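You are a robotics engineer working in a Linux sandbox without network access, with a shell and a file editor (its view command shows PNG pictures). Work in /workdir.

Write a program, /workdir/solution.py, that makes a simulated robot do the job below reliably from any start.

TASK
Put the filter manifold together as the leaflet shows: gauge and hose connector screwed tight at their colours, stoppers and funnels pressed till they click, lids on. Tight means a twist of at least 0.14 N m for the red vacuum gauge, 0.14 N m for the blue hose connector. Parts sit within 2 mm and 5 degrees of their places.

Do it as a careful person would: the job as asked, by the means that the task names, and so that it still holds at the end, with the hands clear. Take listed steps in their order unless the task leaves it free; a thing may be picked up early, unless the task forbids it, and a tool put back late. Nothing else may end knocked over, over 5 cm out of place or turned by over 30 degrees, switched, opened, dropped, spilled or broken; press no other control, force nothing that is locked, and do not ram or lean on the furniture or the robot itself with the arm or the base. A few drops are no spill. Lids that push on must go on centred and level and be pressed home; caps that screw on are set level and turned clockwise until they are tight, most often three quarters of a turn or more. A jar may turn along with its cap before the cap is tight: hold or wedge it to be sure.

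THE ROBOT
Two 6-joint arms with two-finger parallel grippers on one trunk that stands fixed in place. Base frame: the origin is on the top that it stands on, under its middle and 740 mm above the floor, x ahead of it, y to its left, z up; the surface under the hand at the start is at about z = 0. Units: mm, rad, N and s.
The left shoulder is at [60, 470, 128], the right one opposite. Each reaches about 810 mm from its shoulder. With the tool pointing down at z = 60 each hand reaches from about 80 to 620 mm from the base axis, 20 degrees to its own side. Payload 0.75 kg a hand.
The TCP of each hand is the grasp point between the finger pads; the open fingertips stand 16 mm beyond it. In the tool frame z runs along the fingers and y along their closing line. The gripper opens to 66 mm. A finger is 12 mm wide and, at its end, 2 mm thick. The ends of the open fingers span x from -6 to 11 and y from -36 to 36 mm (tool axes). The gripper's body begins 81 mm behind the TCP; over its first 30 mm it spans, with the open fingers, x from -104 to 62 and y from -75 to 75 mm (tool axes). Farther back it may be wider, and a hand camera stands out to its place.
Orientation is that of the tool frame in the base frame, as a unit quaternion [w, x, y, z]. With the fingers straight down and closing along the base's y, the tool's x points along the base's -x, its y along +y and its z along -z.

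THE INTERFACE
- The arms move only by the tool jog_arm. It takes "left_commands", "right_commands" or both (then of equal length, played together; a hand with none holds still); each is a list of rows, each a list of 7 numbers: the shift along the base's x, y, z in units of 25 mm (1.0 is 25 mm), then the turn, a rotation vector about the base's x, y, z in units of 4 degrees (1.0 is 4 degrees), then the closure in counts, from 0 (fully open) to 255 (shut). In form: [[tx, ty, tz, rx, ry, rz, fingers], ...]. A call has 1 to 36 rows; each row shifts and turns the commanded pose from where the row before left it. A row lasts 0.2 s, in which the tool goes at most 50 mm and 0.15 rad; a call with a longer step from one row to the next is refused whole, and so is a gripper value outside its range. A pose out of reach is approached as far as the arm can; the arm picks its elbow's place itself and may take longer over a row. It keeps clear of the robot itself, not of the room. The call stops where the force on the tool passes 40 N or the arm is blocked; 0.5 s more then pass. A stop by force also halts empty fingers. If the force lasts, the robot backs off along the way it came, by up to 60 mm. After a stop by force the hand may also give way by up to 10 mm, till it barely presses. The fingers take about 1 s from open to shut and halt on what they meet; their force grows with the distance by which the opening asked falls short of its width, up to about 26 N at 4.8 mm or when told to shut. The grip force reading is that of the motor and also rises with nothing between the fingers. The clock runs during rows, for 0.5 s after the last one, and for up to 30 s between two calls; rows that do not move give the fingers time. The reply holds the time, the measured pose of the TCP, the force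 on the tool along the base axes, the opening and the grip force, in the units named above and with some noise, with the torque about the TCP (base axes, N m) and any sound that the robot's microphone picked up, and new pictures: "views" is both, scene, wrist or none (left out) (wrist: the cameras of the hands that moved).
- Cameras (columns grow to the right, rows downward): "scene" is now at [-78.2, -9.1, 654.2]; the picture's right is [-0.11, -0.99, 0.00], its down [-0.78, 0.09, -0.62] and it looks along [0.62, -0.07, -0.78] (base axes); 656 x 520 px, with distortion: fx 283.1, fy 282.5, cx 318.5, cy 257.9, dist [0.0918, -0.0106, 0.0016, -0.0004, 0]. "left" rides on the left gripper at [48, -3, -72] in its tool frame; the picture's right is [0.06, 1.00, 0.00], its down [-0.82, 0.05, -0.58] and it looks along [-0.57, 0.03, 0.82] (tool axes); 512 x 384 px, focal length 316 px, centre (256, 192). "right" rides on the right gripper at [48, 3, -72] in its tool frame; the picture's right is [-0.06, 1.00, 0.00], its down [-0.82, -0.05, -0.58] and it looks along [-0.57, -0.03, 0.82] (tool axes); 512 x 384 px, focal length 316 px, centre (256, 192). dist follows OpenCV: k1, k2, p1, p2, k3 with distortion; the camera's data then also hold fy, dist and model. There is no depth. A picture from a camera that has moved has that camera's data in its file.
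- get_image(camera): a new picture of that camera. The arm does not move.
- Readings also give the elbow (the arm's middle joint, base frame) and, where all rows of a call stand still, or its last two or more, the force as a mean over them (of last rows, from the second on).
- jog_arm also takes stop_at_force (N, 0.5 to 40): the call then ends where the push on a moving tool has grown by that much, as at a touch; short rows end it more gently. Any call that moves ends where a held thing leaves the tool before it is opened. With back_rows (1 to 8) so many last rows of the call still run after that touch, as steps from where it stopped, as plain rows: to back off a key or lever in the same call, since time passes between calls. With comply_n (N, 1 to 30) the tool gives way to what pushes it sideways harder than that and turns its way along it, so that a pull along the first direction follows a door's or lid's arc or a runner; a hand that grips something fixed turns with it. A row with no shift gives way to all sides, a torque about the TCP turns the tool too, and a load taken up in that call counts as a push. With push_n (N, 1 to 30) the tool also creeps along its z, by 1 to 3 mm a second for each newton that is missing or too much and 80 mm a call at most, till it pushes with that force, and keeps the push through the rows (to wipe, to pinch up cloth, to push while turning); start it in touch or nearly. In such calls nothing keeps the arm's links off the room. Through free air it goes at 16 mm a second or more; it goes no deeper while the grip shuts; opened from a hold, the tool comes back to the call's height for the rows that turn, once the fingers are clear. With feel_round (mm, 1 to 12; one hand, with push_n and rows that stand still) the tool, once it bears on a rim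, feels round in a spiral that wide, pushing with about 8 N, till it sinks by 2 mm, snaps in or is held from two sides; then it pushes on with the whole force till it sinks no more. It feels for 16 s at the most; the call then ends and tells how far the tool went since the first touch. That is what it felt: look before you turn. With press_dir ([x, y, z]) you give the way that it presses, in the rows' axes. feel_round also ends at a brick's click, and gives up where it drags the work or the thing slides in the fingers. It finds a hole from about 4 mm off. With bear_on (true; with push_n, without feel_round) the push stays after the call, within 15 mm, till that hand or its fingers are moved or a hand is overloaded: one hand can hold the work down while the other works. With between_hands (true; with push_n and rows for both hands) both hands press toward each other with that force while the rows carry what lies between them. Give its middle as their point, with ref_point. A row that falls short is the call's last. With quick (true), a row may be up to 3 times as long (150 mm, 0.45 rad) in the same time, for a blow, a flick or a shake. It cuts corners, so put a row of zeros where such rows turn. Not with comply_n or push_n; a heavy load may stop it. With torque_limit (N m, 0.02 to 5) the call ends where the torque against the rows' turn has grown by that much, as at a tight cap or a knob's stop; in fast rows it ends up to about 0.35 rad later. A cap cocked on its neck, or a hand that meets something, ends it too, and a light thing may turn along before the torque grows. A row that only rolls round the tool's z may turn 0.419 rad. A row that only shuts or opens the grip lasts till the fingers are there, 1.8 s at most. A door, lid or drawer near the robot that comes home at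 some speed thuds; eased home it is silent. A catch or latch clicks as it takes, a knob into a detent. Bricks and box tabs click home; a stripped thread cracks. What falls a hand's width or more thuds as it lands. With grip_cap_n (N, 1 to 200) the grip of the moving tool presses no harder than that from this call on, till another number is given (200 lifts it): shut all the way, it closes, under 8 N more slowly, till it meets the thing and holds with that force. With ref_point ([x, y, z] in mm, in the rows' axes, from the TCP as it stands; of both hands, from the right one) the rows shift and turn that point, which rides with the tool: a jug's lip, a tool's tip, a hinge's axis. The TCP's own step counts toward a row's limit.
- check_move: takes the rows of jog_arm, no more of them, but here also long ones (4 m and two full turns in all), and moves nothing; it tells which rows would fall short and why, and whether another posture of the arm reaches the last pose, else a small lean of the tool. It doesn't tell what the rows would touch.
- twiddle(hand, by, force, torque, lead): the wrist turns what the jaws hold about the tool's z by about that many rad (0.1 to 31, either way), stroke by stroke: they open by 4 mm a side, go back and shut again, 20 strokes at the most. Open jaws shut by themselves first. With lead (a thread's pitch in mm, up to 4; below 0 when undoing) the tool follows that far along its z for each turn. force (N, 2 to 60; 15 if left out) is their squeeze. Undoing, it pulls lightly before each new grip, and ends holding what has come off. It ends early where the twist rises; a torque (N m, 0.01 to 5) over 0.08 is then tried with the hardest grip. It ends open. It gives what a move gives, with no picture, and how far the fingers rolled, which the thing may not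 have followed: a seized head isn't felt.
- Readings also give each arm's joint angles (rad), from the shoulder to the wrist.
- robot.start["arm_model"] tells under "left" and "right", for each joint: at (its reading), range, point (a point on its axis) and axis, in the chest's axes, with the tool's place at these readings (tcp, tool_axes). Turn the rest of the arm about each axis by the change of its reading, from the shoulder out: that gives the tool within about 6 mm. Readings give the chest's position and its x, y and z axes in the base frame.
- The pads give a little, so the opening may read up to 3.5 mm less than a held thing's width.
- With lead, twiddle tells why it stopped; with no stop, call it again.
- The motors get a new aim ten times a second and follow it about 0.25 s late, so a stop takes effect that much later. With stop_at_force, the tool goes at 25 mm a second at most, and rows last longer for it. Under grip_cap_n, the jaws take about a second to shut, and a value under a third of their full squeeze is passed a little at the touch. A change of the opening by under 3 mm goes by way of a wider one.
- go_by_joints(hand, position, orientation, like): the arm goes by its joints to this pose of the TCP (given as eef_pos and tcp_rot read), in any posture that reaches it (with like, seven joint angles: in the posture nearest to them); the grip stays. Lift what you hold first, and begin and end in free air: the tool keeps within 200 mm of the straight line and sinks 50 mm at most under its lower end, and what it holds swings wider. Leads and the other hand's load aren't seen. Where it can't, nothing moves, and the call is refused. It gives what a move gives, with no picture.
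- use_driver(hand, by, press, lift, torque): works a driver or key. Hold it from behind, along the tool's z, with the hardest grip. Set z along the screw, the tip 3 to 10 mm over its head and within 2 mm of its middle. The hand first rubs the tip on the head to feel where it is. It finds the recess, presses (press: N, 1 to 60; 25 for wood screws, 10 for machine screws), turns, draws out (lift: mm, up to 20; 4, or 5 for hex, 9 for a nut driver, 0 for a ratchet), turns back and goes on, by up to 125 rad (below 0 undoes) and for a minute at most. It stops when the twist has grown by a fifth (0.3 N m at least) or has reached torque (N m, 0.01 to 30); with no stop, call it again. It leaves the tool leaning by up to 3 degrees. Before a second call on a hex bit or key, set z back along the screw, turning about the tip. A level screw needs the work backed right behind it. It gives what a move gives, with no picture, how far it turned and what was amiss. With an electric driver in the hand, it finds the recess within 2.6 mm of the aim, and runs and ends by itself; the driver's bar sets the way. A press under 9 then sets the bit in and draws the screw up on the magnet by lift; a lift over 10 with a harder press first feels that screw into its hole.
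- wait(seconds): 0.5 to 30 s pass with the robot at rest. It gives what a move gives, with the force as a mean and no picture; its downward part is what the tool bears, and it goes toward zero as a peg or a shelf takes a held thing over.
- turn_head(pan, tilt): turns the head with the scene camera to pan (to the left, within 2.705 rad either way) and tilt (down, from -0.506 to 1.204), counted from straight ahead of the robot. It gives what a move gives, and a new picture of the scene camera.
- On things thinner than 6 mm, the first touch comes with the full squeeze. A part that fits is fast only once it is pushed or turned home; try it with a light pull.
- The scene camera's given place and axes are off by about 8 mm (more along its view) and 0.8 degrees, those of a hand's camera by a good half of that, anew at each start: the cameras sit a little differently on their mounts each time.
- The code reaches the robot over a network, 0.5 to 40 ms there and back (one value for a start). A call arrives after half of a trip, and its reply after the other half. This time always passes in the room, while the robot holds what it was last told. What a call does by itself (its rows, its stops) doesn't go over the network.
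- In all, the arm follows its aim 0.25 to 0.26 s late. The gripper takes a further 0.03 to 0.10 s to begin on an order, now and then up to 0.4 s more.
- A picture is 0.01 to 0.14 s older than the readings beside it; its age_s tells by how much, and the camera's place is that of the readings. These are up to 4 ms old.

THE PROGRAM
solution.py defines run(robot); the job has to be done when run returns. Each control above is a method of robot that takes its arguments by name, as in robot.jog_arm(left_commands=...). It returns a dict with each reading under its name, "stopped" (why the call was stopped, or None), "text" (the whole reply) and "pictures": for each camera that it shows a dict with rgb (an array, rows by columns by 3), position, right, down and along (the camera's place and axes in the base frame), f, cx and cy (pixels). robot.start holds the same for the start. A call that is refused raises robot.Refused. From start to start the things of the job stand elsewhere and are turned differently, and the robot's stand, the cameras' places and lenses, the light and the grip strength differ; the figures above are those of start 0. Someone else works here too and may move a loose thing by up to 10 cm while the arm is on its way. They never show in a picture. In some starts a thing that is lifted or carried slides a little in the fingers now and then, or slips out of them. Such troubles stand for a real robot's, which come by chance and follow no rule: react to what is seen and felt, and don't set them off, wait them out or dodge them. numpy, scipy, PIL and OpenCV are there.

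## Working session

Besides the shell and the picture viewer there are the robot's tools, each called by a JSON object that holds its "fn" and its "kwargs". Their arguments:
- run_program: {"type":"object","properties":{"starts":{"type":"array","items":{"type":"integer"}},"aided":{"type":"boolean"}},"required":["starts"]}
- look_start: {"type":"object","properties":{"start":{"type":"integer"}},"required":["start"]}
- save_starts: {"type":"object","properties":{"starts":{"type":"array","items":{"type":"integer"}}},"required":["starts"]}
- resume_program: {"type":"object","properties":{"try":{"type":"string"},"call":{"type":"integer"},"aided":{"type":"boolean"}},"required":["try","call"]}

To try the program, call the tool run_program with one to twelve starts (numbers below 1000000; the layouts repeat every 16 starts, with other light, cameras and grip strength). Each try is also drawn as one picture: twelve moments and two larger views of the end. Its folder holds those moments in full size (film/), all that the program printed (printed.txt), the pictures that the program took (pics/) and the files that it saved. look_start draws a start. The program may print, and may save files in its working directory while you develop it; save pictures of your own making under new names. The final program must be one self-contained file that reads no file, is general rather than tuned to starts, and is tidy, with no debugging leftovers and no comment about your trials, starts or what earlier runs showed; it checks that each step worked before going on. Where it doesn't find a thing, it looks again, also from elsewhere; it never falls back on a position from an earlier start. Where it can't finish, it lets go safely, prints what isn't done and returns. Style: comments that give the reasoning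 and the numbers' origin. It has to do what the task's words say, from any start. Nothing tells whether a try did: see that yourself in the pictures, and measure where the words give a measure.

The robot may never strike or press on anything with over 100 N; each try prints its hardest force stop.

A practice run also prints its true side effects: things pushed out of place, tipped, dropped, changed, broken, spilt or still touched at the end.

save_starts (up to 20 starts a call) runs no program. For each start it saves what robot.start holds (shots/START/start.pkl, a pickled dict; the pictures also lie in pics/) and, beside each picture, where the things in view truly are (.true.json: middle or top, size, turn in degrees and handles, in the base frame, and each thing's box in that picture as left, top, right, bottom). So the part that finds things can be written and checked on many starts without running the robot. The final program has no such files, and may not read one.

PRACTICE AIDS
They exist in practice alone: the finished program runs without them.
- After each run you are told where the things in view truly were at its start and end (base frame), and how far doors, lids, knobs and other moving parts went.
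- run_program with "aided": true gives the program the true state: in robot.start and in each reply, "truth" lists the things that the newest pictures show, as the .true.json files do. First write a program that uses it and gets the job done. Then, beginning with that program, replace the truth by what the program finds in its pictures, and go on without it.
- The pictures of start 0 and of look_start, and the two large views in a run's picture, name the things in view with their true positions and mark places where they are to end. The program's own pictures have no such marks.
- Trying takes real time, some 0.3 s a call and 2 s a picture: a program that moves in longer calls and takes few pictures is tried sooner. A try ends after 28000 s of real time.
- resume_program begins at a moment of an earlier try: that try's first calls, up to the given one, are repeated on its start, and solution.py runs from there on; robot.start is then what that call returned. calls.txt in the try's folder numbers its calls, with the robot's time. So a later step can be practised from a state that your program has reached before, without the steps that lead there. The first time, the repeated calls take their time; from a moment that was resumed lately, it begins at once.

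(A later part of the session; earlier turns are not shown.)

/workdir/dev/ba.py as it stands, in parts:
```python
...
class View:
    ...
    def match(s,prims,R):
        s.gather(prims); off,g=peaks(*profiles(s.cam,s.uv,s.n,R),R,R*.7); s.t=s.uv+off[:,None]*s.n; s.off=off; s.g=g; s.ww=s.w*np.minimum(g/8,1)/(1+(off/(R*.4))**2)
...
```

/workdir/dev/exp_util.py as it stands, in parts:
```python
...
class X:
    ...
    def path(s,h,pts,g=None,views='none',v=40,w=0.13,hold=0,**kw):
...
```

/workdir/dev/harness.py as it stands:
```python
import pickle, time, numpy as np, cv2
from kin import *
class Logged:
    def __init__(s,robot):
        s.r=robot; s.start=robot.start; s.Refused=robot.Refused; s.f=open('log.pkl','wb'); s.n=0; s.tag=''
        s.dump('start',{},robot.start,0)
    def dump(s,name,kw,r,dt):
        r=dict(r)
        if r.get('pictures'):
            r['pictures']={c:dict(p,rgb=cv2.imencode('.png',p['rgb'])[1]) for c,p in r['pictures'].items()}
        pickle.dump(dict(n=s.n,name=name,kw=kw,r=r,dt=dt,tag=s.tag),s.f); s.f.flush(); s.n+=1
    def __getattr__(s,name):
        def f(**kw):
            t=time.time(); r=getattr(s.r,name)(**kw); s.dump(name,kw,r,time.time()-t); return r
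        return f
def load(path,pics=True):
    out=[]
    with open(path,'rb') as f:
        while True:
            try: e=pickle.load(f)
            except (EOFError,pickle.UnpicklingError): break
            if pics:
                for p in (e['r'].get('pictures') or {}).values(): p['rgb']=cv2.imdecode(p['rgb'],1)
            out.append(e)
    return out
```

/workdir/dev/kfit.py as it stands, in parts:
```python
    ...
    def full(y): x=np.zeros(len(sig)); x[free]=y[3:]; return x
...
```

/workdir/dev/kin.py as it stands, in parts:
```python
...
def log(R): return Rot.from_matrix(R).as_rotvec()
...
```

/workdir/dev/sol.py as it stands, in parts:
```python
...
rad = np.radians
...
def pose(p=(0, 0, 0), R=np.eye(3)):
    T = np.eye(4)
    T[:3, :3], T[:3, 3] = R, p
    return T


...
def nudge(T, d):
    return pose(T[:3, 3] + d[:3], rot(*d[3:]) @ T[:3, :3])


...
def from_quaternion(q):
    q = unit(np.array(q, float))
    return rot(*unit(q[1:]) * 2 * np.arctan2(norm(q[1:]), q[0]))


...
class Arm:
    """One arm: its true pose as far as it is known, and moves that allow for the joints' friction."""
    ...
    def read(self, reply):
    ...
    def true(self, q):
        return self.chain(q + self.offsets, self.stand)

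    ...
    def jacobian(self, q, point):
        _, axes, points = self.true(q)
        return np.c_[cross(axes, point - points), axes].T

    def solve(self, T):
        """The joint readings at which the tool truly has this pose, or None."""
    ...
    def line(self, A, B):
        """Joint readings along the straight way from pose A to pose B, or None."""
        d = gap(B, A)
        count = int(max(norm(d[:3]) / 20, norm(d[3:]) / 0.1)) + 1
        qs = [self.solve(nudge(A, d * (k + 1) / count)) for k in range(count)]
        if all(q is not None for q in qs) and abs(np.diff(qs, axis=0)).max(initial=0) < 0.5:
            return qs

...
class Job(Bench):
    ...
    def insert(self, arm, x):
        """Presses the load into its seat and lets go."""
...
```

```bash
cd /workdir && grep -v "travel\|TRY\| manifold q" runs/016_start8/notes.txt | awk '/STEP connector/,/STEP stopper/' | cut -c1-150 | head -60;  grep -v "travel\|TRY\| manifold q" runs/016_start8/notes.txt | awk '/STEP frit/,0' | cut -c1-150 | head -24; grep examine runs/016_start8/notes.txt | head -40 | cut -c1-120
```

```text
167 STEP connector 138.3 clock 641.6
167 plan direct 0.0 ('right', array([ 281., -432.,    3.]), 0)
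167 pick connector right tilt 0
169   part connector q 0.48 n 98 colour 0.97 [-1.4  0.9  2.  -0.1 -0.3 -0. ] at [ 279.9 -431.5    4.8]
170   part connector q 0.52 n 119 colour 0.98 [-0.5  0.1  1.5  0.1  0.3 -0.3] at [ 279.3 -431.4    6.3]
173   closed in [ 0.6  1.5 -0.9  0.  -0.2 -0.1] [ 1.6 -0.5  4. ]
175   gripped 24.5
176   load ['0.50', '0.49'] mid [ 3.7 -0.1 11. ] slid [-0.9 -0.1  0.6] axis [ -0.1  -0.2 -57.3] w 24.5
177   load ['0.54', '0.53'] mid [ 3.5 -0.  11.2] slid [-0.2  0.1  0.2] axis [ -0.3  -0.4 -57.3] w 24.5
178   load ['0.54', '0.53'] mid [ 3.7 -0.  11.1] slid [ 0.2  0.  -0.2] axis [ -0.3  -0.4 -57.3] w 24.5
178     lower [ 0.7 -1.5 26.4  0.1  0.2  0.1] [1.7 1.4 3.4] []
179     lower [-0.   0.7 19.8 -0.1  0.2 -0.3] [0.8 1.2 2.8] []
180     lower [ 1.8 -1.7 14.8  0.1 -0.1  0.2] [1.3 2.4 3.6] []
181     lower [ 1.6 -1.2 12.3  0.2 -0.2  0.2] [2.1 1.8 4. ] []
182     lower [-0.8  0.1  9.4 -0.1  0.2  0.2] [-2.5 -2.7  0.2] []
183     lower [ 2.2 -0.9  8.9  0.2  0.  -0.6] [-0.1  1.2  3.8] []
184     lower [ 2.8 -1.2  7.8 -0.  -0.3  0.1] [ 1.2 -0.2  8.8] []
185     lower [ 2.8 -1.1  7.6 -0.1 -0.3  0.4] [ 5.1  4.  14.1] []
186     ease [ 2.4 -0.9  7.8 -0.  -0.3  0.2] [4.7 1.1 5.5] []
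186 TROUBLE connector 138.3 Trouble('the connector stands on the rim of its seat')
191   load ['0.55', '0.54'] mid [ 3.6 -0.  11.1] slid [-0.1 -0.   0.1] axis [ -0.2  -0.4 -57.3] w 24.5
192   load ['0.55', '0.56'] mid [ 3.6 -0.1 11.2] slid [-0.  -0.1  0. ] axis [ -0.2  -0.2 -57.3] w 24.5
192     lower [ 0.   0.8 29.6  0.1 -0.3 -0.1] [1.9 1.  3.4] []
193     lower [ 0.   1.5 22.3  0.1  0.  -0. ] [0.8 2.3 4.3] []
194     lower [-0.4 -1.4 16.5  0.1  0.  -0.1] [1.1 1.9 2.8] []
195     lower [-0.8  0.3 13.3  0.1 -0.2 -0.1] [0.5 2.  3.8] []
196     lower [-1.4 -0.5  9.7 -0.4  0.2  0.1] [-1.9 -0.5  2. ] []
197     lower [ 1.3  0.2  8.6  0.  -0.   0. ] [0.6 1.  2.3] []
198     lower [ 1.   0.9  7.5  0.2 -0.1  0.1] [2.6 1.9 3.3] []
199     lower [-0.2 -0.3  4.6 -0.2  0.1  0. ] [1.9 1.3 3.9] []
200     lower [-0.  -0.1  2.7  0.   0.1 -0.1] [ 3.2  0.9 13.1] []
201     ease [ 0.  -0.1  2.7 -0.1 -0.1 -0.2] [-0.2 -3.4  0. ] []
204   released [] {-82.8: 0, 0.0: 0, 82.8: 0, -138.3: 0, 138.3: 0}
205 inspect connector 138.3 ['0.67', '0.69'] colour 1.00 [array([ 0.1, -0.5,  3.3]), array([ 0.2, -0.8,  3.1])] ['1.3', '2.1']
205 screw connector right tilt 0 cost 0.1
210   closed in [-1.   0.  -0.9  0.3  0.1 -0.1] [0.6 1.9 3.5]
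212   stroke 0 [ 0.2  0.5  1.5 -0.5  0.3  0.2] [ 4.6  4.5 -1.5]
217     turned to 2.35 twist 0.08 [ 2.3 -0.2  2.5 -0.7  0.5 -0.3] [-0.5  3.4 -3.8] 24.3 None []
222   stroke 1 [-0.2 -1.1 -0.2  0.3 -0.2  0.2] [-2.7 -3.2 -1.4]
227     turned to 2.37 twist -0.02 [ 0.8 -1.   0.9  0.4 -0.8  1.1] [-5.  -4.4  0.6] 24.7 None []
232   stroke 2 [ 0.9 -1.3 -1.3 -0.1  0.4 -0.3] [ 2.8  4.  -0.1]
237     turned to 2.34 twist 0.05 [ 0.8  0.  -0.3 -0.5  0.1 -0.5] [ 0.8  3.  -0.4] 24.3 None []
242   stroke 3 [-0.5 -1.4 -0.4  0.  -0.2  0.3] [-1.4 -1.7 -0.6]
247     turned to 2.24 twist -0.14 [ 0.1 -1.   1.   0.2 -0.4 -6.6] [1.7 1.5 3.9] 24.7 stopped in row 7 (right hand): the torque grew by the amount ask
248     tighten q6 2.239 twist 0.14 24.7 []
249     tighten q6 2.257 twist 0.22 24.7 []
250     tighten q6 2.283 twist 0.22 24.7 []
251     tighten q6 2.306 twist 0.25 24.7 []
252     tighten q6 2.335 twist 0.27 24.7 []
253     tighten q6 2.353 twist 0.35 24.7 []
259 inspect connector 138.3 ['0.68', '0.74'] colour 1.00 [array([ 0.2,  0.1, -1.5]), array([ 1.1, -1.8, -0.8])] ['1.1', '2.7']
259 STEP stopper 82.8 clock 854.4
458 STEP frit 82.8 clock 1149.7
458 plan direct 3.8 ('left', array([370., 196.,  12.]), 30)
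458 pick frit left tilt 30
459   part frit q 0.93 n 94 colour 0.89 [ 1.1 -0.3 -0.2  0.2  0.6 -0.1] at [371.  195.5  11.8]
460   part frit q 0.95 n 118 colour 0.01 [ 0.3 -0.1  0.2 -0.1 -0.1 -0. ] at [371.3 195.4  12. ]
460 TROUBLE frit 82.8 Trouble('the frit is not where it was')
469 examine ['frit'] [363. 195.  30.] score 0.93 ('frit', array([370., 195.,  12.]), 1)
469 plan direct 3.8 ('left', array([370., 195.,  12.]), 30)
469 pick frit left tilt 30
470   part frit q 0.94 n 96 colour 0.80 [ 1.   0.6 -0.4  0.2  1.   0. ] at [371.2 195.5  11.8]
471   part frit q 0.93 n 120 colour 0.00 [-0.   0.2  0.3 -0.1  0.2  0. ] at [371.2 195.7  12. ]
471 TROUBLE frit 82.8 Trouble('the frit is not where it was')
480 examine ['frit'] [363. 195.  30.] score 0.94 ('frit', array([370., 195.,  12.]), 0)
480 plan direct 3.8 ('left', array([370., 195.,  12.]), 30)
480 pick frit left tilt 30
481   part frit q 0.91 n 95 colour 0.77 [ 1.1  0.2  0.2  0.2  0.8 -0.4] at [370.9 195.2  11.8]
482   part frit q 0.94 n 116 colour 0.01 [-0.   0.3  0.4  0.1 -0.1  0. ] at [370.9 195.6  12.2]
482 TROUBLE frit 82.8 Trouble('the frit is not where it was')
491 examine ['frit'] [363. 195.  30.] score 0.90 ('frit', array([370., 195.,  11.]), 0)
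491 plan direct 3.8 ('left', array([370., 195.,  11.]), 30)
491 pick frit left tilt 30
492   part frit q 0.93 n 94 colour 0.63 [ 0.6  0.7  0.6 -0.2  1.1  0.4] at [371.1 195.5  11.9]
493   part frit q 0.94 n 112 colour 0.01 [-0.   0.  -0.1 -0.   0.1 -0. ] at [371.  195.5  11.8]
493 TROUBLE frit 82.8 Trouble('the frit is not where it was')
25 examine ['connector', 'stopper'] [195.  93.  20.] score 0.86 ('stopper', array([197.,  92.,   0.]), 0)
28 examine ['funnel'] [ 498. -201.   40.] score 0.70 ('funnel', array([ 466., -196.,    3.]), 7)
30 examine ['lid'] [ 369. -261.   22.] score 0.85 ('lid', array([ 367., -259.,    5.]), 0)
32 examine ['connector', 'stopper'] [ 279. -432.   20.] score 0.77 ('connector', array([ 281., -432.,    3.]), 1)
35 examine ['stopper'] [258. 267.  20.] score 0.82 ('stopper', array([253., 259.,   5.]), 0)
38 examine ['lid'] [ 369. -348.   22.] score 0.86 ('lid', array([ 367., -347.,    5.]), 0)
40 examine ['gauge'] [ 288. -309.   30.] score 0.73 ('gauge', array([ 295., -312.,    7.]), 1)
43 examine ['stopper'] [231. 345.  20.] score 0.86 ('stopper', array([239., 345.,   3.]), 15)
46 examine ['funnel'] [ 567. -333.   40.] score 0.75 ('funnel', array([ 590., -346.,   -2.]), 0)
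48 examine ['lid'] [ 366. -435.   22.] score 0.87 ('lid', array([ 366., -435.,    4.]), 0)
50 examine ['funnel'] [ 468. -471.   40.] score 0.67 ('funnel', array([ 484., -482.,    1.]), 8)
53 examine ['base', 'frit'] [363. 195.  30.] score 0.91 ('frit', array([370., 196.,  12.]), 0)
56 examine ['base', 'frit'] [459. -87.  30.] score 0.76 ('base', array([442., -85.,  -0.]), 0)
59 examine ['base', 'frit'] [363. 282.  30.] score 0.92 ('frit', array([370., 283.,  12.]), 0)
62 examine ['base', 'frit'] [ 537. -156.   30.] score 0.34 ('frit', array([ 554., -162.,   17.]), 30)
65 examine ['base', 'frit'] [531.  60.  30.] score 0.46 ('base', array([508.,  69.,  -1.]), 49)
68 examine ['base', 'frit'] [531. -72.  30.] score 0.40 ('base', array([582., -77.,  19.]), 71)
70 examine ['base', 'frit'] [ 471. -144.   30.] score 0.18 ('base', array([ 469., -151.,   28.]), 72)
73 examine ['base', 'frit'] [366. 372.  30.] score 0.91 ('frit', array([370., 371.,  11.]), 1)
76 examine ['base'] [ 534. -108.   30.] score 0.22 ('base', array([583., -85.,  19.]), 60)
79 examine ['base'] [462. 243.  30.] score 0.82 ('base', array([445., 231.,   6.]), 0)
81 examine ['base'] [534. 111.  30.] score 0.45 ('base', array([504.,  77.,  11.]), 66)
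84 examine ['base'] [ 534. -219.   30.] score 0.22 ('base', array([ 584., -228.,    5.]), 60)
87 examine ['base'] [450. 423.  30.] score 0.77 ('base', array([431., 403.,   6.]), 1)
469 examine ['frit'] [363. 195.  30.] score 0.93 ('frit', array([370., 195.,  12.]), 1)
480 examine ['frit'] [363. 195.  30.] score 0.94 ('frit', array([370., 195.,  12.]), 0)
491 examine ['frit'] [363. 195.  30.] score 0.90 ('frit', array([370., 195.,  11.]), 0)
502 examine ['frit'] [363. 195.  30.] score 0.92 ('frit', array([370., 195.,  12.]), 0)
513 examine ['frit'] [363. 195.  30.] score 0.91 ('frit', array([370., 196.,  12.]), 0)
524 examine ['frit'] [363. 195.  30.] score 0.91 ('frit', array([370., 196.,  12.]), 0)
535 examine ['frit'] [363. 195.  30.] score 0.91 ('frit', array([370., 195.,  11.]), 1)
```

```bash
cd /workdir && cat > dev/t_time.py <<'EOF'
import sys; sys.path.insert(0,'/workdir/dev')
from harness import *
for run in sys.argv[1:]:
    L=load(f'/workdir/runs/{run}/log.pkl',pics=False)
    A=[];b=[]
    for p,e in zip(L,L[1:]):
        A.append((1,e['r']['clock']-p['r']['clock'],len(e['r'].get('pictures') or {}))); b.append(e['dt'])
    A=np.array(A);b=np.array(b)
    print(run,len(b),'real %.0f sim %.0f pics %d'%(b.sum(),A[:,1].sum(),A[:,2].sum()))
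    for lo in range(0,len(b),100):
        s=slice(lo,lo+100); print(lo,np.linalg.lstsq(A[s],b[s],rcond=None)[0].round(2),'real %.0f sim %.0f pics %d'%(b[s].sum(),A[s,1].sum(),A[s,2].sum()))
EOF
python dev/t_time.py 016_start15 016_start8; python - <<'EOF'
import json,glob
d=json.load(open(glob.glob('/workdir/shots/0/pics/*scene*.true.json')[0]))
print(type(d)); print(json.dumps(d)[:900])
EOF
```

```text
016_start15 716 real 2587 sim 1719 pics 202
0 [0.11 1.06 0.93] real 636 sim 518 pics 81
100 [-0.05  1.64 -0.41] real 395 sim 249 pics 19
200 [-0.07  1.71 -0.41] real 397 sim 240 pics 16
300 [0.92 0.75 1.09] real 221 sim 146 pics 18
400 [0.89 1.05 0.28] real 290 sim 187 pics 20
500 [0.57 1.25 0.65] real 313 sim 191 pics 26
600 [-0.02  1.77  0.44] real 298 sim 164 pics 21
700 [1.34 0.66 0.05] real 37 sim 24 pics 1
016_start8 539 real 1980 sim 1395 pics 164
0 [0.58 0.99 0.92] real 572 sim 455 pics 70
100 [0.03 1.51 0.02] real 359 sim 236 pics 14
200 [-0.19  1.77 -0.77] real 380 sim 234 pics 18
300 [0.72 1.   0.86] real 238 sim 151 pics 18
400 [0.9  0.97 0.39] real 288 sim 195 pics 25
500 [0.13 1.   0.65] real 141 sim 124 pics 19
<class 'dict'>
{"time_s": 0.0, "things": [{"name": "steel manifold", "centre": [336.0, -79.0, 38.0], "size": [322.0, 120.0, 75.0], "yaw": -89.0, "tilt": 0, "foot_top_z": [0.0, 75.0], "box": [264, 262, 391, 315]}, {"name": "filter base", "centre": [519.0, 387.0, 16.0], "size": [52.0, 52.0, 50.0], "yaw": 92.0, "tilt": 60, "foot_top_z": [-22.0, 54.0], "box": [148, 240, 169, 259]}, {"name": "glass frit", "centre": [367.0, 323.0, 17.0], "size": [44.0, 44.0, 9.0], "yaw": -90.0, "tilt": 0, "foot_top_z": [12.0, 21.0], "box": [161, 284, 181, 301]}, {"name": "funnel lid", "centre": [367.0, -307.0, 19.0], "size": [60.0, 60.0, 25.0], "yaw": -90.0, "tilt": 0, "foot_top_z":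 [6.0, 31.0], "box": [395, 259, 418, 277]}, {"name": "filter base", "centre": [505.0, 199.0, 25.0], "size": [52.0, 52.0, 50.0], "yaw": -52.0, "tilt": 0, "foot_top_z": [0.0, 51.0], "box": [213, 233, 233, 252]}, {"name": "glass frit", "centre": [367
```

```bash
cd /workdir && python dev/show.py tmp/a.png 3 0.8 - 016_start8:459,460,169,170,205 016_start15:546
```

```text
(no output)
```

View /workdir/tmp/a.png

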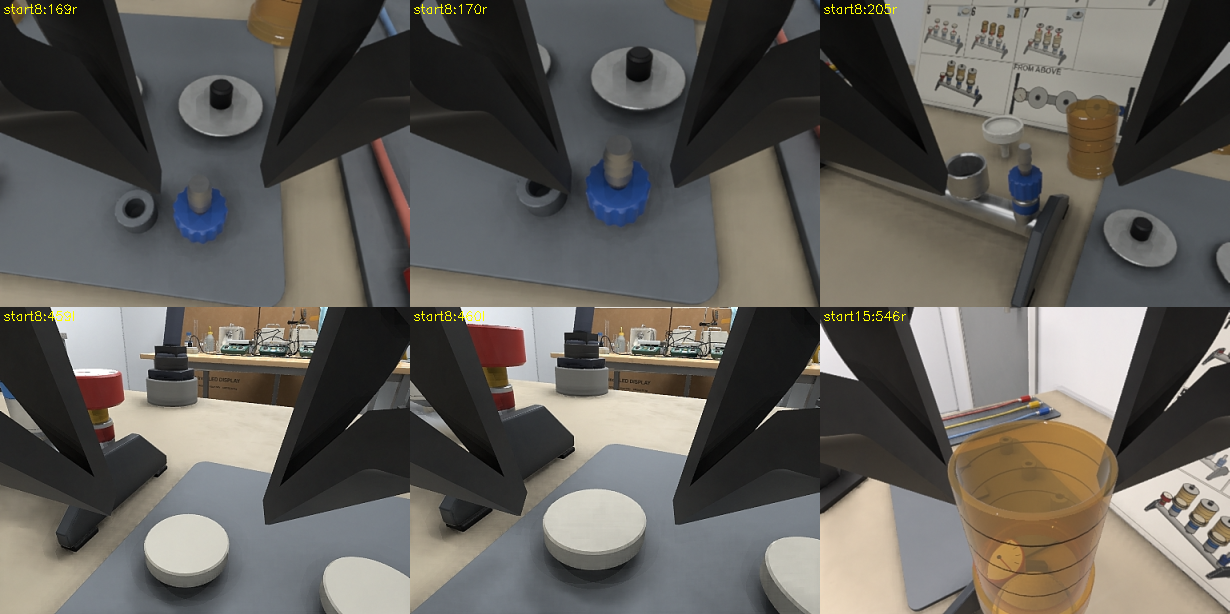

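```bash
cd /workdir && cat > dev/t_q.py <<'EOF'
import sys; sys.path.insert(0,'/workdir/dev')
from harness import *
import sol
np.set_printoptions(precision=1,suppress=True,linewidth=200)
def track(run):
    """yields n, side, aim, q, force by integrating the rows"""
    L=load(f'/workdir/runs/{run}/log.pkl',pics=False)
    class R: start=L[0]['r']
    arms={s:sol.Arm(R,s,[]) for s in ('left','right')}; T={}
    for e in L[1:]:
        kw=e['kw']
        for s,a in arms.items():
            if e['name']=='go_by_joints' and kw['hand']==s:
                T[s]=sol.pose(kw['position'],sol.from_quaternion(kw['orientation']))
            elif s+'_commands' in kw:
                for r in kw[s+'_commands']: T[s]=sol.nudge(T[s],np.r_[np.array(r[:3])*25,np.array(r[3:6])*sol.rad(4)])
            else: continue
            a.read(e['r'])
            if e['r']['stopped']: T[s]=a.read_pose
            lo,hi=sol.LOWEST,sol.HIGHEST; sol.LOWEST,sol.HIGHEST=lo-9,hi+9
            aim=a.solve(T[s]); q=a.solve(a.read_pose); sol.LOWEST,sol.HIGHEST=lo,hi
            yield e['n'],s,aim,q,a.force,len(kw.get(s+'_commands',[]))
if __name__=='__main__':
    for arg in sys.argv[1:]:
        run,lo,hi=arg.split(':'); last={}
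        for n,s,aim,q,f,rows in track(run):
            if int(lo)<=n<=int(hi) and s in last: print(n,s[0],rows,'daim',(aim-last[s][0])*1e3,'dq',(q-last[s][1])*1e3,'lead',(aim-q)*1e3)
            last[s]=(aim,q)
        print(q.round(2))
EOF
python dev/t_q.py 016_start15:290:300 016_start15:110:118 016_start8:177:186
```

```text
290 l 25 daim [  609.4  1067.4 -1568.9    36.7   501.5  -155.3] dq [  606.2  1053.4 -1565.6    38.1   499.9  -154.9] lead [  2.7 -10.2 -11.4   2.6  -0.7  -6.7]
291 l 3 daim [   5.8  -62.3  117.9  -14.5 -121.7   13.1] dq [   3.4  -17.4   93.7   -6.2 -108.1   -3.6] lead [  5.1 -55.2  12.8  -5.7 -14.3  10. ]
292 l 6 daim [ -9.9  58.5   0.   14.6  16.1 -23.7] dq [ -3.5  16.6   8.8   6.5   7.9 -10.4] lead [ -1.3 -13.3   4.1   2.4  -6.1  -3.3]
293 l 2 daim [  4.    6.2  -0.   -2.8 -22.7  13.2] dq [ -0.6   4.5   0.9   0.3 -15.6   5. ] lead [  3.3 -11.6   3.2  -0.7 -13.3   4.9]
294 l 2 daim [ 2.8  2.  -0.  -1.5 -5.1  5. ] dq [ 0.6  4.6 -1.5 -0.6 -0.4  0.6] lead [  5.6 -14.2   4.6  -1.5 -17.9   9.3]
295 l 2 daim [ 2.4  1.7 -0.  -1.3 -3.9  7. ] dq [  2.3   1.6  -0.1   1.1 -13.   10.7] lead [  5.6 -14.2   4.7  -3.9  -8.8   5.6]
296 l 2 daim [  0.    0.9   0.   -2.4  16.9 -16.4] dq [ 3.3 -0.8  2.8 -7.7 15.4 -5.4] lead [  2.4 -12.6   1.9   1.5  -7.3  -5.4]
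297 l 2 daim [ -9.7   1.9  -0.    6.4 -11.2   7.4] dq [-6.   4.4 -1.2  8.5 -5.9  0.9] lead [ -1.4 -15.    3.2  -0.6 -12.6   1.1]
298 l 2 daim [  5.1   1.8   5.7  -3.6 -10.1   2.6] dq [ 0.6  3.3 -1.7 -1.5 -3.2  3.6] lead [  3.2 -16.5  10.6  -2.7 -19.5   0.1]
299 l 2 daim [ 2.4 -0.   8.5 -2.2 -8.7  0. ] dq [-0.6 -0.3  1.4  3.2 -7.8 -2.6] lead [  6.1 -16.2  17.7  -8.1 -20.3   2.7]
300 l 2 daim [ 3.   0.   8.4 -5.2 -2.2  1.7] dq [  3.6  -0.7  19.9  -7.4 -15.    4.6] lead [  5.5 -15.5   6.2  -6.   -7.5  -0.1]
[-0.6 -0.2  1.8 -0.   1.6  0. ]
110 r 22 daim [  565.9   571.6 -1076.8  -407.2  -325.9  2261.7] dq [  562.6   547.8 -1078.   -402.8  -320.7  2260.5] lead [ 3.8 -6.5 -8.6 -3.4 -2.8  5.4]
111 r 5 daim [ -7.1   6.7  51.9  -1.9 -54.6   6.6] dq [ -4.1  11.5  33.9  -2.8 -43.4   2.8] lead [  0.8 -11.3   9.3  -2.5 -13.9   9.2]
112 r 3 daim [  7.1   0.   25.7   9.2 -23.8 -14.9] dq [  2.3   0.2  33.4   8.6 -30.4  -6.6] lead [  5.6 -11.5   1.6  -1.9  -7.3   0.9]
113 r 2 daim [  0.    3.7   4.7  -6.1 -16.8  11.3] dq [ 0.9  8.8 -2.7 -1.1  1.3  2.5] lead [  4.7 -16.6   9.   -6.9 -25.4   9.7]
114 r 2 daim [ -7.8   0.    6.4  -0.8 -18.4 -19.1] dq [ -1.7  -2.2  14.1  -8.8 -35.2  -1. ] lead [ -1.4 -14.4   1.3   1.2  -8.5  -8.5]
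115 r 2 daim [ 6.1 -0.   0.7  9.4 15.8 -0.6] dq [ 2.4  0.3  5.8  3.1  5.1 -6.7] lead [  2.2 -14.7  -3.7   7.5   2.2  -2.3]
116 r 2 daim [ -6.    2.8   4.7   2.3 -19.8  13.3] dq [-1.3  0.9 -1.1  7.3 -0.8 10.5] lead [ -2.5 -12.8   2.1   2.5 -16.7   0.4]
117 r 2 daim [ -0.    1.9   5.7 -10.5 -10.1  -7.3] dq [ -0.4   0.9   3.1  -2.5 -12.5 -11.2] lead [ -2.1 -11.7   4.7  -5.6 -14.4   4.4]
118 r 4 daim [-0.6  8.   7.3 -1.2  6.6 -0.2] dq [-0.1  1.7  7.6 -0.5 -4.6  3.9] lead [-2.6 -5.4  4.3 -6.3 -3.2  0.2]
[-0.6 -0.2  1.8 -0.   1.6  0. ]
177 r 18 daim [ 670.7  468.3 -754.7  -23.6  296.   131.1] dq [ 676.8  435.6 -760.   -26.1  300.7  135.6] lead [ 6.1  1.5 -4.2  1.2 -2.2  5.2]
178 r 4 daim [  7.4  28.   24.4  -2.5 -55.   13.4] dq [  3.7  30.5  27.3   0.  -57.8   3.6] lead [ 9.8 -1.1 -7.1 -1.3  0.6 15. ]
179 r 2 daim [  5.9   8.8  12.1  -4.5 -22.5  10.3] dq [  6.6  12.5   5.3  -3.8 -16.   16.8] lead [ 9.1 -4.8 -0.2 -2.  -5.9  8.5]
180 r 2 daim [-11.    1.2  14.   -1.  -18.5 -13.1] dq [ -6.7  -0.3  18.3  -1.  -24.3 -15.2] lead [ 4.8 -3.3 -4.5 -2.1 -0.1 10.7]
181 r 2 daim [ 6.7  5.4  1.2 -0.  -3.7  3.8] dq [ 1.6  2.6  5.1 -1.  -9.5  2. ] lead [ 9.9 -0.6 -8.4 -1.1  5.7 12.4]
182 r 2 daim [ 4.3  2.  -0.   6.6 -0.   6.7] dq [ 5.4  7.2 -0.1  1.9  1.   4.7] lead [ 8.8 -5.8 -8.3  3.6  4.7 14.4]
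183 r 2 daim [-11.5   2.3   5.6  -6.3 -11.2   2.8] dq [-8.3  0.7  0.8  1.9 -6.9  4.4] lead [ 5.6 -4.1 -3.5 -4.6  0.3 12.8]
184 r 2 daim [  6.3   2.3   5.8  -2.9  -6.  -11.7] dq [ 2.4  1.6  1.6 -7.7 -4.1 -6.1] lead [ 9.5 -3.4  0.6  0.2 -1.5  7.2]
185 r 3 daim [3.1 4.9 5.6 2.5 0.6 2.6] dq [ 0.3  0.3  0.3  0.  -0.6 -5.2] lead [12.3  1.2  6.   2.7 -0.4 15. ]
186 r 4 daim [  3.6 -16.3  -9.2   0.6   0.9   2.3] dq [ 1.1 -0.6  0.2 -0.   0.5  4.8] lead [ 14.8 -14.5  -3.4   3.3   0.1  12.5]
[-0.6 -0.2  1.8 -0.   1.6  0. ]
```

```bash
cd /workdir && cat > dev/t_q2.py <<'EOF'
import sys,re; sys.path.insert(0,'/workdir/dev')
from t_q import *
runs=sys.argv[1:]
W,H=210,200
im=np.full((H*2*len(runs),W*6,3),255,np.uint8)
for ri,run in enumerate(runs):
    free=set()
    for l in open(f'/workdir/runs/{run}/notes.txt'):
        m=re.match(r'(\d+)\s+lower \[\s*(\S+)\s+(\S+)\s+(\S+)',l)
        if m and float(m[4])>11: free.add(int(m[1]))
        m=re.match(r'(\d+)\s+closed in',l)
        if m: free|={int(m[1])-k for k in range(3)}
    last={}
    for n,s,aim,q,f,rows in track(run):
        if n in free and s in last:
            dq=(q-last[s][1])*1e3; lead=(aim-q)*1e3
            for j in range(6):
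                x0,y0=W*j+W//2,H*(2*ri+(s=='right'))+H//2
                cv2.line(im,(x0-100,y0),(x0+100,y0),(200,200,200)); cv2.line(im,(x0,y0-95),(x0,y0+95),(200,200,200))
                for k in (-20,-10,10,20): cv2.line(im,(x0-3,y0-k*3),(x0+3,y0-k*3),(150,150,150))
                cv2.putText(im,f'{run[9:]}{s[0]} q{j+1}',(x0-100,y0-80),0,.4,(0,0,0))
                cv2.circle(im,(int(x0+np.clip(dq[j],-33,33)*3),int(y0-np.clip(lead[j],-31,31)*3)),2,(0,0,255) if rows<=2 else (255,0,0),-1)
        last[s]=(aim,q)
cv2.imwrite('/workdir/tmp/a.png',im)
EOF
python dev/t_q2.py 016_start15 016_start8
```

```text
(no output)
```

View /workdir/tmp/a.png

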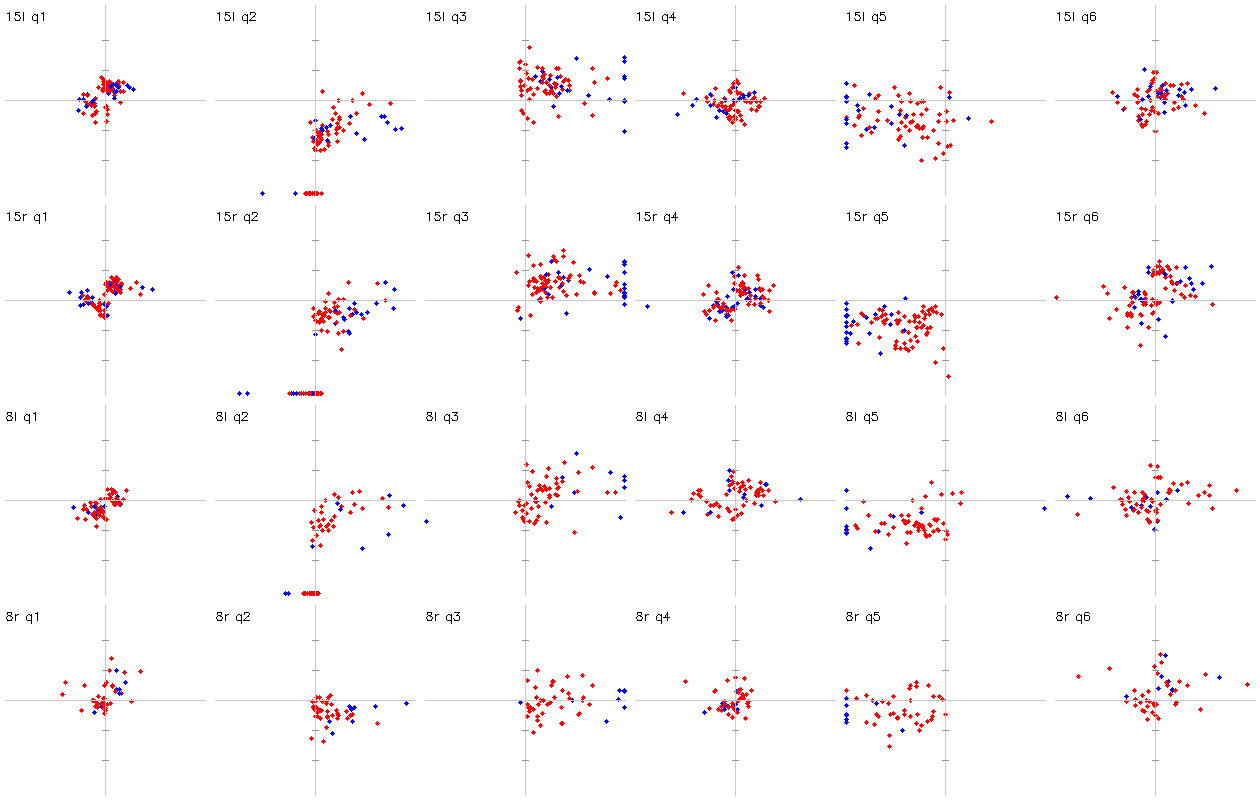

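```bash
cd /workdir && sed -i 's/q=a.solve(a.read_pose);/q=a.q;/' dev/t_q.py && python dev/t_q.py 016_start15:290:300 016_start15:110:118 016_start8:177:184 && python dev/t_q2.py 016_start15 016_start8
```

```text
290 l 25 daim [  609.4  1067.4 -1568.9    36.7   501.5  -155.3] dq [  605.  1053. -1568.    39.   501.  -155.] lead [  2.3 -12.2  -8.    2.6  -2.5  -5.5]
291 l 3 daim [   5.8  -62.3  117.9  -14.5 -121.7   13.1] dq [   4.  -18.   95.   -7. -108.   -2.] lead [  4.1 -56.6  15.   -4.9 -16.1   9.6]
292 l 6 daim [ -9.9  58.5   0.   14.6  16.1 -23.7] dq [ -5.  16.  10.   9.   7. -12.] lead [ -0.8 -14.1   5.    0.8  -7.   -2.1]
293 l 2 daim [  4.    6.2  -0.   -2.8 -22.7  13.2] dq [  0.   5.   0.   0. -16.   5.] lead [  3.2 -13.    5.   -2.  -13.8   6.1]
294 l 2 daim [ 2.8  2.  -0.  -1.5 -5.1  5. ] dq [ 0.  4.  0.  0. -2.  2.] lead [  6.  -15.    5.   -3.5 -16.8   9.1]
295 l 2 daim [ 2.4  1.7 -0.  -1.3 -3.9  7. ] dq [  3.   2.   0.   0. -12.   9.] lead [  5.4 -15.3   5.   -4.8  -8.8   7.1]
296 l 2 daim [  0.    0.9   0.   -2.4  16.9 -16.4] dq [ 3.  1.  0. -9. 17. -4.] lead [  2.4 -15.4   5.    1.9  -8.9  -5.3]
297 l 2 daim [ -9.7   1.9  -0.    6.4 -11.2   7.4] dq [-6.  4. -2.  9. -7.  0.] lead [ -1.3 -17.5   7.   -0.8 -13.    2.1]
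298 l 2 daim [  5.1   1.8   5.7  -3.6 -10.1   2.6] dq [ 1.  1.  0.  0. -5.  2.] lead [  2.8 -16.7  12.6  -4.4 -18.1   2.7]
299 l 2 daim [ 2.4 -0.   8.5 -2.2 -8.7  0. ] dq [ 0.  0.  0.  0. -5.  0.] lead [  5.2 -16.7  21.2  -6.6 -21.8   2.7]
300 l 2 daim [ 3.   0.   8.4 -5.2 -2.2  1.7] dq [  4.   2.  20.  -6. -14.   4.] lead [  4.1 -18.7   9.6  -5.9 -10.    0.5]
[-0.6 -0.2  1.8 -0.   1.6 -0. ]
110 r 22 daim [  565.9   571.6 -1076.8  -407.2  -325.9  2261.7] dq [  561.   550. -1080.  -403.  -318.  2260.] lead [ 3.5 -9.3 -3.8 -1.1 -6.4  4.7]
111 r 5 daim [ -7.1   6.7  51.9  -1.9 -54.6   6.6] dq [ -4.  11.  36.  -2. -45.   1.] lead [  0.4 -13.6  12.1  -1.  -16.   10.3]
112 r 3 daim [  7.1   0.   25.7   9.2 -23.8 -14.9] dq [  2.   0.  33.   9. -30.  -3.] lead [  5.5 -13.6   4.8  -0.8  -9.8  -1.6]
113 r 2 daim [  0.    3.7   4.7  -6.1 -16.8  11.3] dq [ 2.  7.  0. -2. -2.  0.] lead [  3.5 -16.9   9.4  -4.9 -24.6   9.7]
114 r 2 daim [ -7.8   0.    6.4  -0.8 -18.4 -19.1] dq [ -4.   0.   9.  -7. -31.  -4.] lead [ -0.3 -16.9   6.9   1.3 -12.   -5.4]
115 r 2 daim [ 6.1 -0.   0.7  9.4 15.8 -0.6] dq [ 4.  0.  7.  6.  5. -6.] lead [  1.8 -16.9   0.6   4.7  -1.2   0. ]
116 r 2 daim [ -6.    2.8   4.7   2.3 -19.8  13.3] dq [-2.  1.  0.  3. -3. 12.] lead [ -2.2 -15.1   5.3   4.  -18.    1.3]
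117 r 2 daim [ -0.    1.9   5.7 -10.5 -10.1  -7.3] dq [  0.   0.   5.  -2. -14. -11.] lead [ -2.2 -13.2   5.9  -4.5 -14.1   5. ]
118 r 4 daim [-0.6  8.   7.3 -1.2  6.6 -0.2] dq [ 0.  0.  9.  0. -5.  4.] lead [-2.9 -5.2  4.2 -5.7 -2.5  0.8]
[-0.6 -0.2  1.8 -0.   1.6 -0. ]
177 r 18 daim [ 670.7  468.3 -754.7  -23.6  296.   131.1] dq [ 679.  437. -761.  -28.  302.  138.] lead [ 5.3  0.1 -3.2  1.1 -3.   6.4]
178 r 4 daim [  7.4  28.   24.4  -2.5 -55.   13.4] dq [  3.  31.  26.   0. -57.   4.] lead [ 9.7 -3.  -4.8 -1.5 -1.  15.8]
179 r 2 daim [  5.9   8.8  12.1  -4.5 -22.5  10.3] dq [  7.  12.   5.  -4. -18.  17.] lead [ 8.6 -6.1  2.3 -1.9 -5.5  9.1]
180 r 2 daim [-11.    1.2  14.   -1.  -18.5 -13.1] dq [ -7.   0.  17.   0. -22. -16.] lead [ 4.6 -5.  -0.8 -2.9 -2.  12. ]
181 r 2 daim [ 6.7  5.4  1.2 -0.  -3.7  3.8] dq [ 0.  4.  6.  0. -9.  2.] lead [11.3 -3.6 -5.5 -2.9  3.3 13.8]
182 r 2 daim [ 4.3  2.  -0.   6.6 -0.   6.7] dq [7. 5. 0. 0. 0. 7.] lead [ 8.6 -6.6 -5.5  3.7  3.3 13.4]
183 r 2 daim [-11.5   2.3   5.6  -6.3 -11.2   2.8] dq [-9.  2.  0.  0. -5.  4.] lead [ 6.1 -6.3  0.  -2.6 -2.9 12.2]
184 r 2 daim [  6.3   2.3   5.8  -2.9  -6.  -11.7] dq [ 4.  2.  3. -5. -6. -7.] lead [ 8.4 -6.   2.8 -0.5 -2.9  7.5]
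[-0.6 -0.2  1.8  0.   1.6  0. ]
```

View /workdir/tmp/a.png

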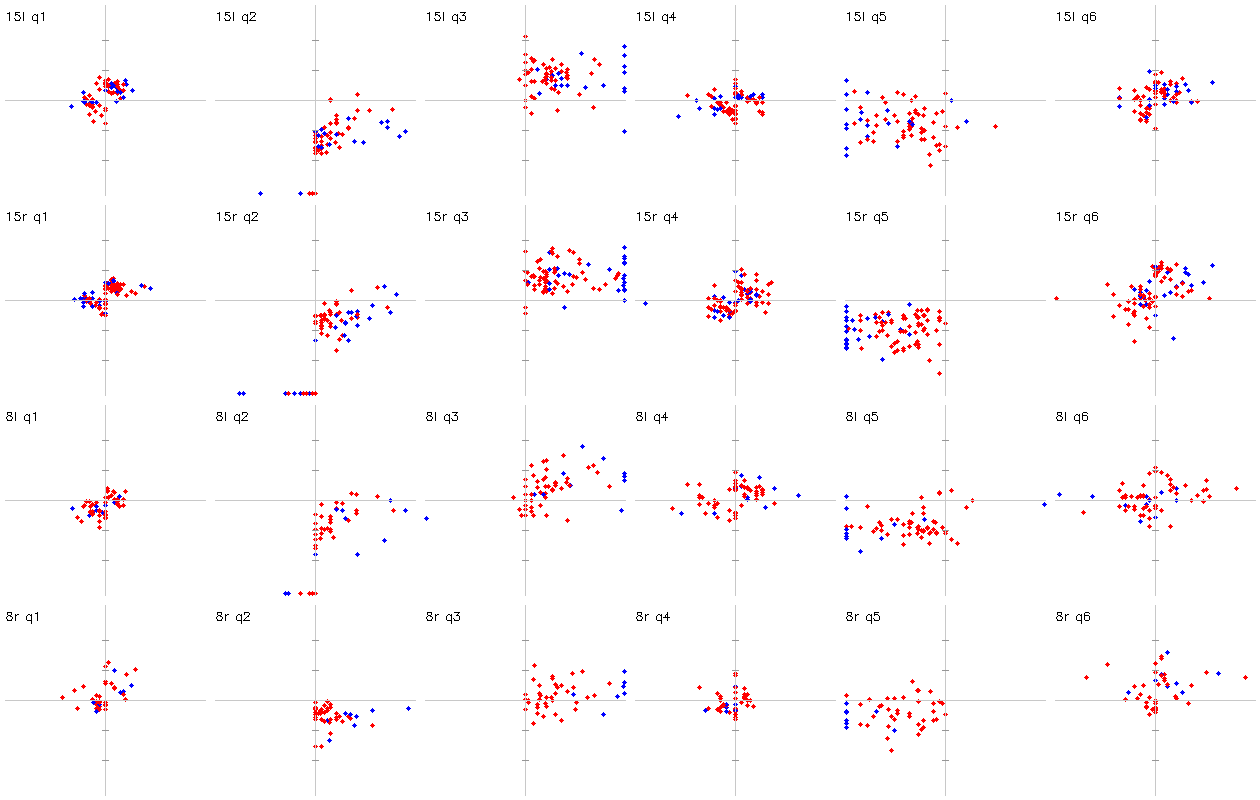

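```bash
cd /workdir && cat > dev/t_q3.py <<'EOF'
import sys,re; sys.path.insert(0,'/workdir/dev')
from t_q import *
for arg in sys.argv[1:]:
    run,lo,hi=arg.split(':'); L=load(f'/workdir/runs/{run}/log.pkl',pics=False)
    class R: start=L[0]['r']
    arms={s:sol.Arm(R,s,[]) for s in ('left','right')}; last={}
    for n,s,aim,q,f,rows in track(run):
        if int(lo)<=n<=int(hi) and s in last:
            a=arms[s]; a.read(L[n]['r']); J=a.jacobian(a.q,a.read_pose[:3,3]); w=np.r_[L[n]['r'][s+'_ft_force'],np.array(L[n]['r'][s+'_torque'])*1e3]
            print(n,'dq',(q-last[s][1])*1e3,'lead',(aim-q)*1e3,'by torque',-(J.T@w)/sol.STIFFNESS*1e3)
        last[s]=(aim,q)
EOF
python dev/t_q3.py 016_start15:291:298 016_start15:110:117 016_start8:177:184; python - <<'EOF'
import sys; sys.path.insert(0,'/workdir/dev')
from harness import *
L=load('/workdir/runs/016_start15/log.pkl',pics=False)
print(L[113]['kw']); print(L[113]['r']['text']); print(L[166]['r']['text'][:400])
EOF
```

```text
291 dq [   4.  -18.   95.   -7. -108.   -2.] lead [  4.1 -56.6  15.   -4.9 -16.1   9.6] by torque [10.5  3.  15.2  7.2 30.   3.8]
292 dq [ -5.  16.  10.   9.   7. -12.] lead [ -0.8 -14.1   5.    0.8  -7.   -2.1] by torque [-13.6  -0.9  -6.8 -11.  -13.1  -2.1]
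293 dq [  0.   5.   0.   0. -16.   5.] lead [  3.2 -13.    5.   -2.  -13.8   6.1] by torque [  1.2   1.3  -3.7   2.8 -11.6   3.9]
294 dq [ 0.  4.  0.  0. -2.  2.] lead [  6.  -15.    5.   -3.5 -16.8   9.1] by torque [ 12.8  -0.8  -7.3  18.3 -17.3   1.9]
295 dq [  3.   2.   0.   0. -12.   9.] lead [  5.4 -15.3   5.   -4.8  -8.8   7.1] by torque [8.4 4.1 5.5 8.9 6.  1.6]
296 dq [ 3.  1.  0. -9. 17. -4.] lead [  2.4 -15.4   5.    1.9  -8.9  -5.3] by torque [  4.7  -5.2 -11.8   3.7 -19.2  -5.9]
297 dq [-6.  4. -2.  9. -7.  0.] lead [ -1.3 -17.5   7.   -0.8 -13.    2.1] by torque [ 3.5  0.4 -3.5  1.8 -9.8 -1.6]
298 dq [ 1.  1.  0.  0. -5.  2.] lead [  2.8 -16.7  12.6  -4.4 -18.1   2.7] by torque [ -1.7   1.5  -4.   -2.7 -12.7   0.1]
110 dq [  561.   550. -1080.  -403.  -318.  2260.] lead [ 3.5 -9.3 -3.8 -1.1 -6.4  4.7] by torque [ -3.8   0.7  -4.4  -0.2 -12.5   0.5]
111 dq [ -4.  11.  36.  -2. -45.   1.] lead [  0.4 -13.6  12.1  -1.  -16.   10.3] by torque [7.3 7.  5.8 7.7 4.6 1.4]
112 dq [  2.   0.  33.   9. -30.  -3.] lead [  5.5 -13.6   4.8  -0.8  -9.8  -1.6] by torque [-0.2  5.2  5.3  1.   5.4  2.1]
113 dq [ 2.  7.  0. -2. -2.  0.] lead [  3.5 -16.9   9.4  -4.9 -24.6   9.7] by torque [  2.7  -2.   -9.1   1.7 -19.8   0.6]
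114 dq [ -4.   0.   9.  -7. -31.  -4.] lead [ -0.3 -16.9   6.9   1.3 -12.   -5.4] by torque [-6.8  3.   2.8 -8.8  2.  -7. ]
115 dq [ 4.  0.  7.  6.  5. -6.] lead [  1.8 -16.9   0.6   4.7  -1.2   0. ] by torque [3.1 1.2 1.3 3.1 2.7 1.2]
116 dq [-2.  1.  0.  3. -3. 12.] lead [ -2.2 -15.1   5.3   4.  -18.    1.3] by torque [ -2.5  -2.3  -7.8  -1.3 -15.7   2.9]
117 dq [  0.   0.   5.  -2. -14. -11.] lead [ -2.2 -13.2   5.9  -4.5 -14.1   5. ] by torque [-11.   16.9   9.7 -10.4   1.5   0.6]
177 dq [ 679.  437. -761.  -28.  302.  138.] lead [ 5.3  0.1 -3.2  1.1 -3.   6.4] by torque [ 4.4  4.8  6.3  2.   3.6 -0.9]
178 dq [  3.  31.  26.   0. -57.   4.] lead [ 9.7 -3.  -4.8 -1.5 -1.  15.8] by torque [ 3.6  5.3  5.7  2.3  1.4 -0. ]
179 dq [  7.  12.   5.  -4. -18.  17.] lead [ 8.6 -6.1  2.3 -1.9 -5.5  9.1] by torque [-1.   4.1  4.5 -4.   1.  -2. ]
180 dq [ -7.   0.  17.   0. -22. -16.] lead [ 4.6 -5.  -0.8 -2.9 -2.  12. ] by torque [-4.5  5.7  7.2 -5.7  4.2  1.1]
181 dq [ 0.  4.  6.  0. -9.  2.] lead [11.3 -3.6 -5.5 -2.9  3.3 13.8] by torque [ 2.7  6.4  7.7  3.4  4.1 -1. ]
182 dq [7. 5. 0. 0. 0. 7.] lead [ 8.6 -6.6 -5.5  3.7  3.3 13.4] by torque [-1.   0.7 -3.8  0.1 -6.2  1.9]
183 dq [-9.  2.  0.  0. -5.  4.] lead [ 6.1 -6.3  0.  -2.6 -2.9 12.2] by torque [ -5.6   5.7   4.8 -10.1  -0.6  -2. ]
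184 dq [ 4.  2.  3. -5. -6. -7.] lead [ 8.4 -6.   2.8 -0.5 -2.9  7.5] by torque [ 7.9 14.  10.3  9.2 -1.6 -4.8]
{'right_commands': [[0.06644071201250881, 0.053920205776007604, -0.10255982375252756, 0.10428253055754748, -0.051935194745417974, -0.13823910459597602, 255], [0, 0, 0, 0, 0, 0, 255]]}
clock: 546.3
left_eef_pos: [298.8, 630.3, 234.9]
left_tcp_rot: [0.017, -0.283, 0.959, -0.029]
left_ft_force: [1.7, 1.3, 0.5]
left_torque: [-0.01, 0.04, 0.0]
left_width: 66.1
left_grasp_force: 0.0
left_joint angles: [-0.637, -0.244, 0.0, 1.813, 0.066, 1.562, -0.065]
left_elbow: [47.2, 461.7, 433.0]
right_eef_pos: [285.7, 107.5, 102.6]
right_tcp_rot: [0.19, -0.573, 0.785, 0.138]
right_ft_force: [-2.7, -7.8, -0.1]
right_torque: [-0.18, 0.12, 0.04]
right_width: 40.3
right_grasp_force: 33.4
right_joint angles: [1.189, 0.667, 0.0, 1.059, 0.038, 0.942, -0.089]
right_elbow: [148.1, -255.6, 325.9]
right joints allow a turn about the tool's z of: [3.142, -2.967]
chest position: [-0.0, 0.1, 128.0]
chest axes: [[1.0, 0.0, 0.0], [0.0, 1.0, 0.0], [0.0, 0.0, 1.0]]
head pan, tilt: [-0.002, 0.852]
clock: 706.5
left_eef_pos: [281.1, 115.9, 95.4]
left_tcp_rot: [0.008, 0.999, 0.013, -0.032]
left_ft_force: [0.2, 1.0, -0.1]
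left_torque: [0.0, -0.03, -0.3]
left_width: 40.6
left_grasp_force: 33.0
left_joint angles: [0.983, 0.281, 0.0, 1.648, 0.066, 1.236, -2.159]
left_elbow: [138.4, 350.3, 402.6]
right_eef_pos: [287.3, -633.6, 233.7]
right_tcp_rot: [-0.007, 0.302, 0.953, -0.002]
right_ft_force: [0
```

```bash
cd /workdir && cat > dev/t_q4.py <<'EOF'
import sys,re; sys.path.insert(0,'/workdir/dev')
from t_q import *
np.set_printoptions(precision=2,suppress=True,linewidth=200)
D=[[] for _ in range(6)]
for run in sys.argv[1:]:
    free=set(); ent=dict(gauge=8,connector=8,stopper=13,base=27,frit=5,funnel=8,lid=8); k='gauge'
    for l in open(f'/workdir/runs/{run}/notes.txt'):
        m=re.match(r'\d+ STEP (\w+)',l)
        if m: k=m[1]
        m=re.match(r'(\d+)\s+lower \[\s*(\S+)\s+(\S+)\s+(\S+)',l)
        if m and float(m[4])>ent[k]+1.5: free.add(int(m[1]))
        m=re.match(r'(\d+)\s+closed in',l)
        if m: free|={int(m[1])-k for k in range(4)}
    last={}; ema={}
    for n,s,aim,q,f,rows in track(run):
        if s in last:
            dq=(q-last[s][1])*1e3; lead=(aim-q)*1e3; da=(aim-last[s][0])*1e3; l0=(last[s][0]-last[s][1])*1e3
            for j in range(6):
                w=np.sign(da[j]); key=(s,j,w)
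                if n in free and abs(da[j])>2 and w==last[s][2][j] and key in ema and rows<=3:
                    D[j].append((lead[j]*w,l0[j]*w,ema[key]*w,abs(da[j]),last[s][3][j]*w,dq[j]*w,(lead[1]-l0[1])*w))
                if dq[j]*w>2.5: ema[key]=ema.get(key,lead[j])*0.75+0.25*lead[j]
            last[s]=(aim,q,np.where(abs(da)>1,np.sign(da),last[s][2]),dq)
        else: last[s]=(aim,q,np.zeros(6),np.zeros(6))
for j in range(6):
    d=np.array(D[j]); print('q',j+1,len(d),'std a=0,.3,.5,.7,1',np.array([np.sqrt(np.mean((d[:,0]-a*d[:,1]-(1-a)*d[:,2])**2)) for a in (0,.3,.5,.7,1)]))
    X=np.c_[d[:,1]-d[:,2],d[:,3].clip(max=30),d[:,4].clip(-10,10),np.ones(len(d))]; c=np.linalg.lstsq(X,d[:,0]-d[:,2],rcond=None)[0]; print('   ',c,np.std(d[:,0]-d[:,2]-X@c).round(2))
EOF
python dev/t_q4.py 016_start15 016_start8
```

```text
q 1 30 std a=0,.3,.5,.7,1 [2.76 2.28 2.09 2.03 2.23]
    [ 0.63  0.01 -0.04  0.29] 2.03
q 2 123 std a=0,.3,.5,.7,1 [3.68 2.82 2.39 2.14 2.25]
    [ 0.78  0.01 -0.05  0.52] 2.09
q 3 176 std a=0,.3,.5,.7,1 [3.82 3.61 3.64 3.79 4.22]
    [ 0.29  0.1  -0.06 -0.05] 3.52
q 4 47 std a=0,.3,.5,.7,1 [3.79 3.45 3.37 3.4  3.67]
    [ 0.6  -0.    0.14 -0.61] 3.33
q 5 194 std a=0,.3,.5,.7,1 [4.38 4.14 4.13 4.25 4.64]
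    [ 0.34  0.13 -0.19 -0.17] 4.0
q 6 44 std a=0,.3,.5,.7,1 [5.79 4.97 4.7  4.7  5.19]
    [ 0.66 -0.07 -0.28 -0.2 ] 4.21
```

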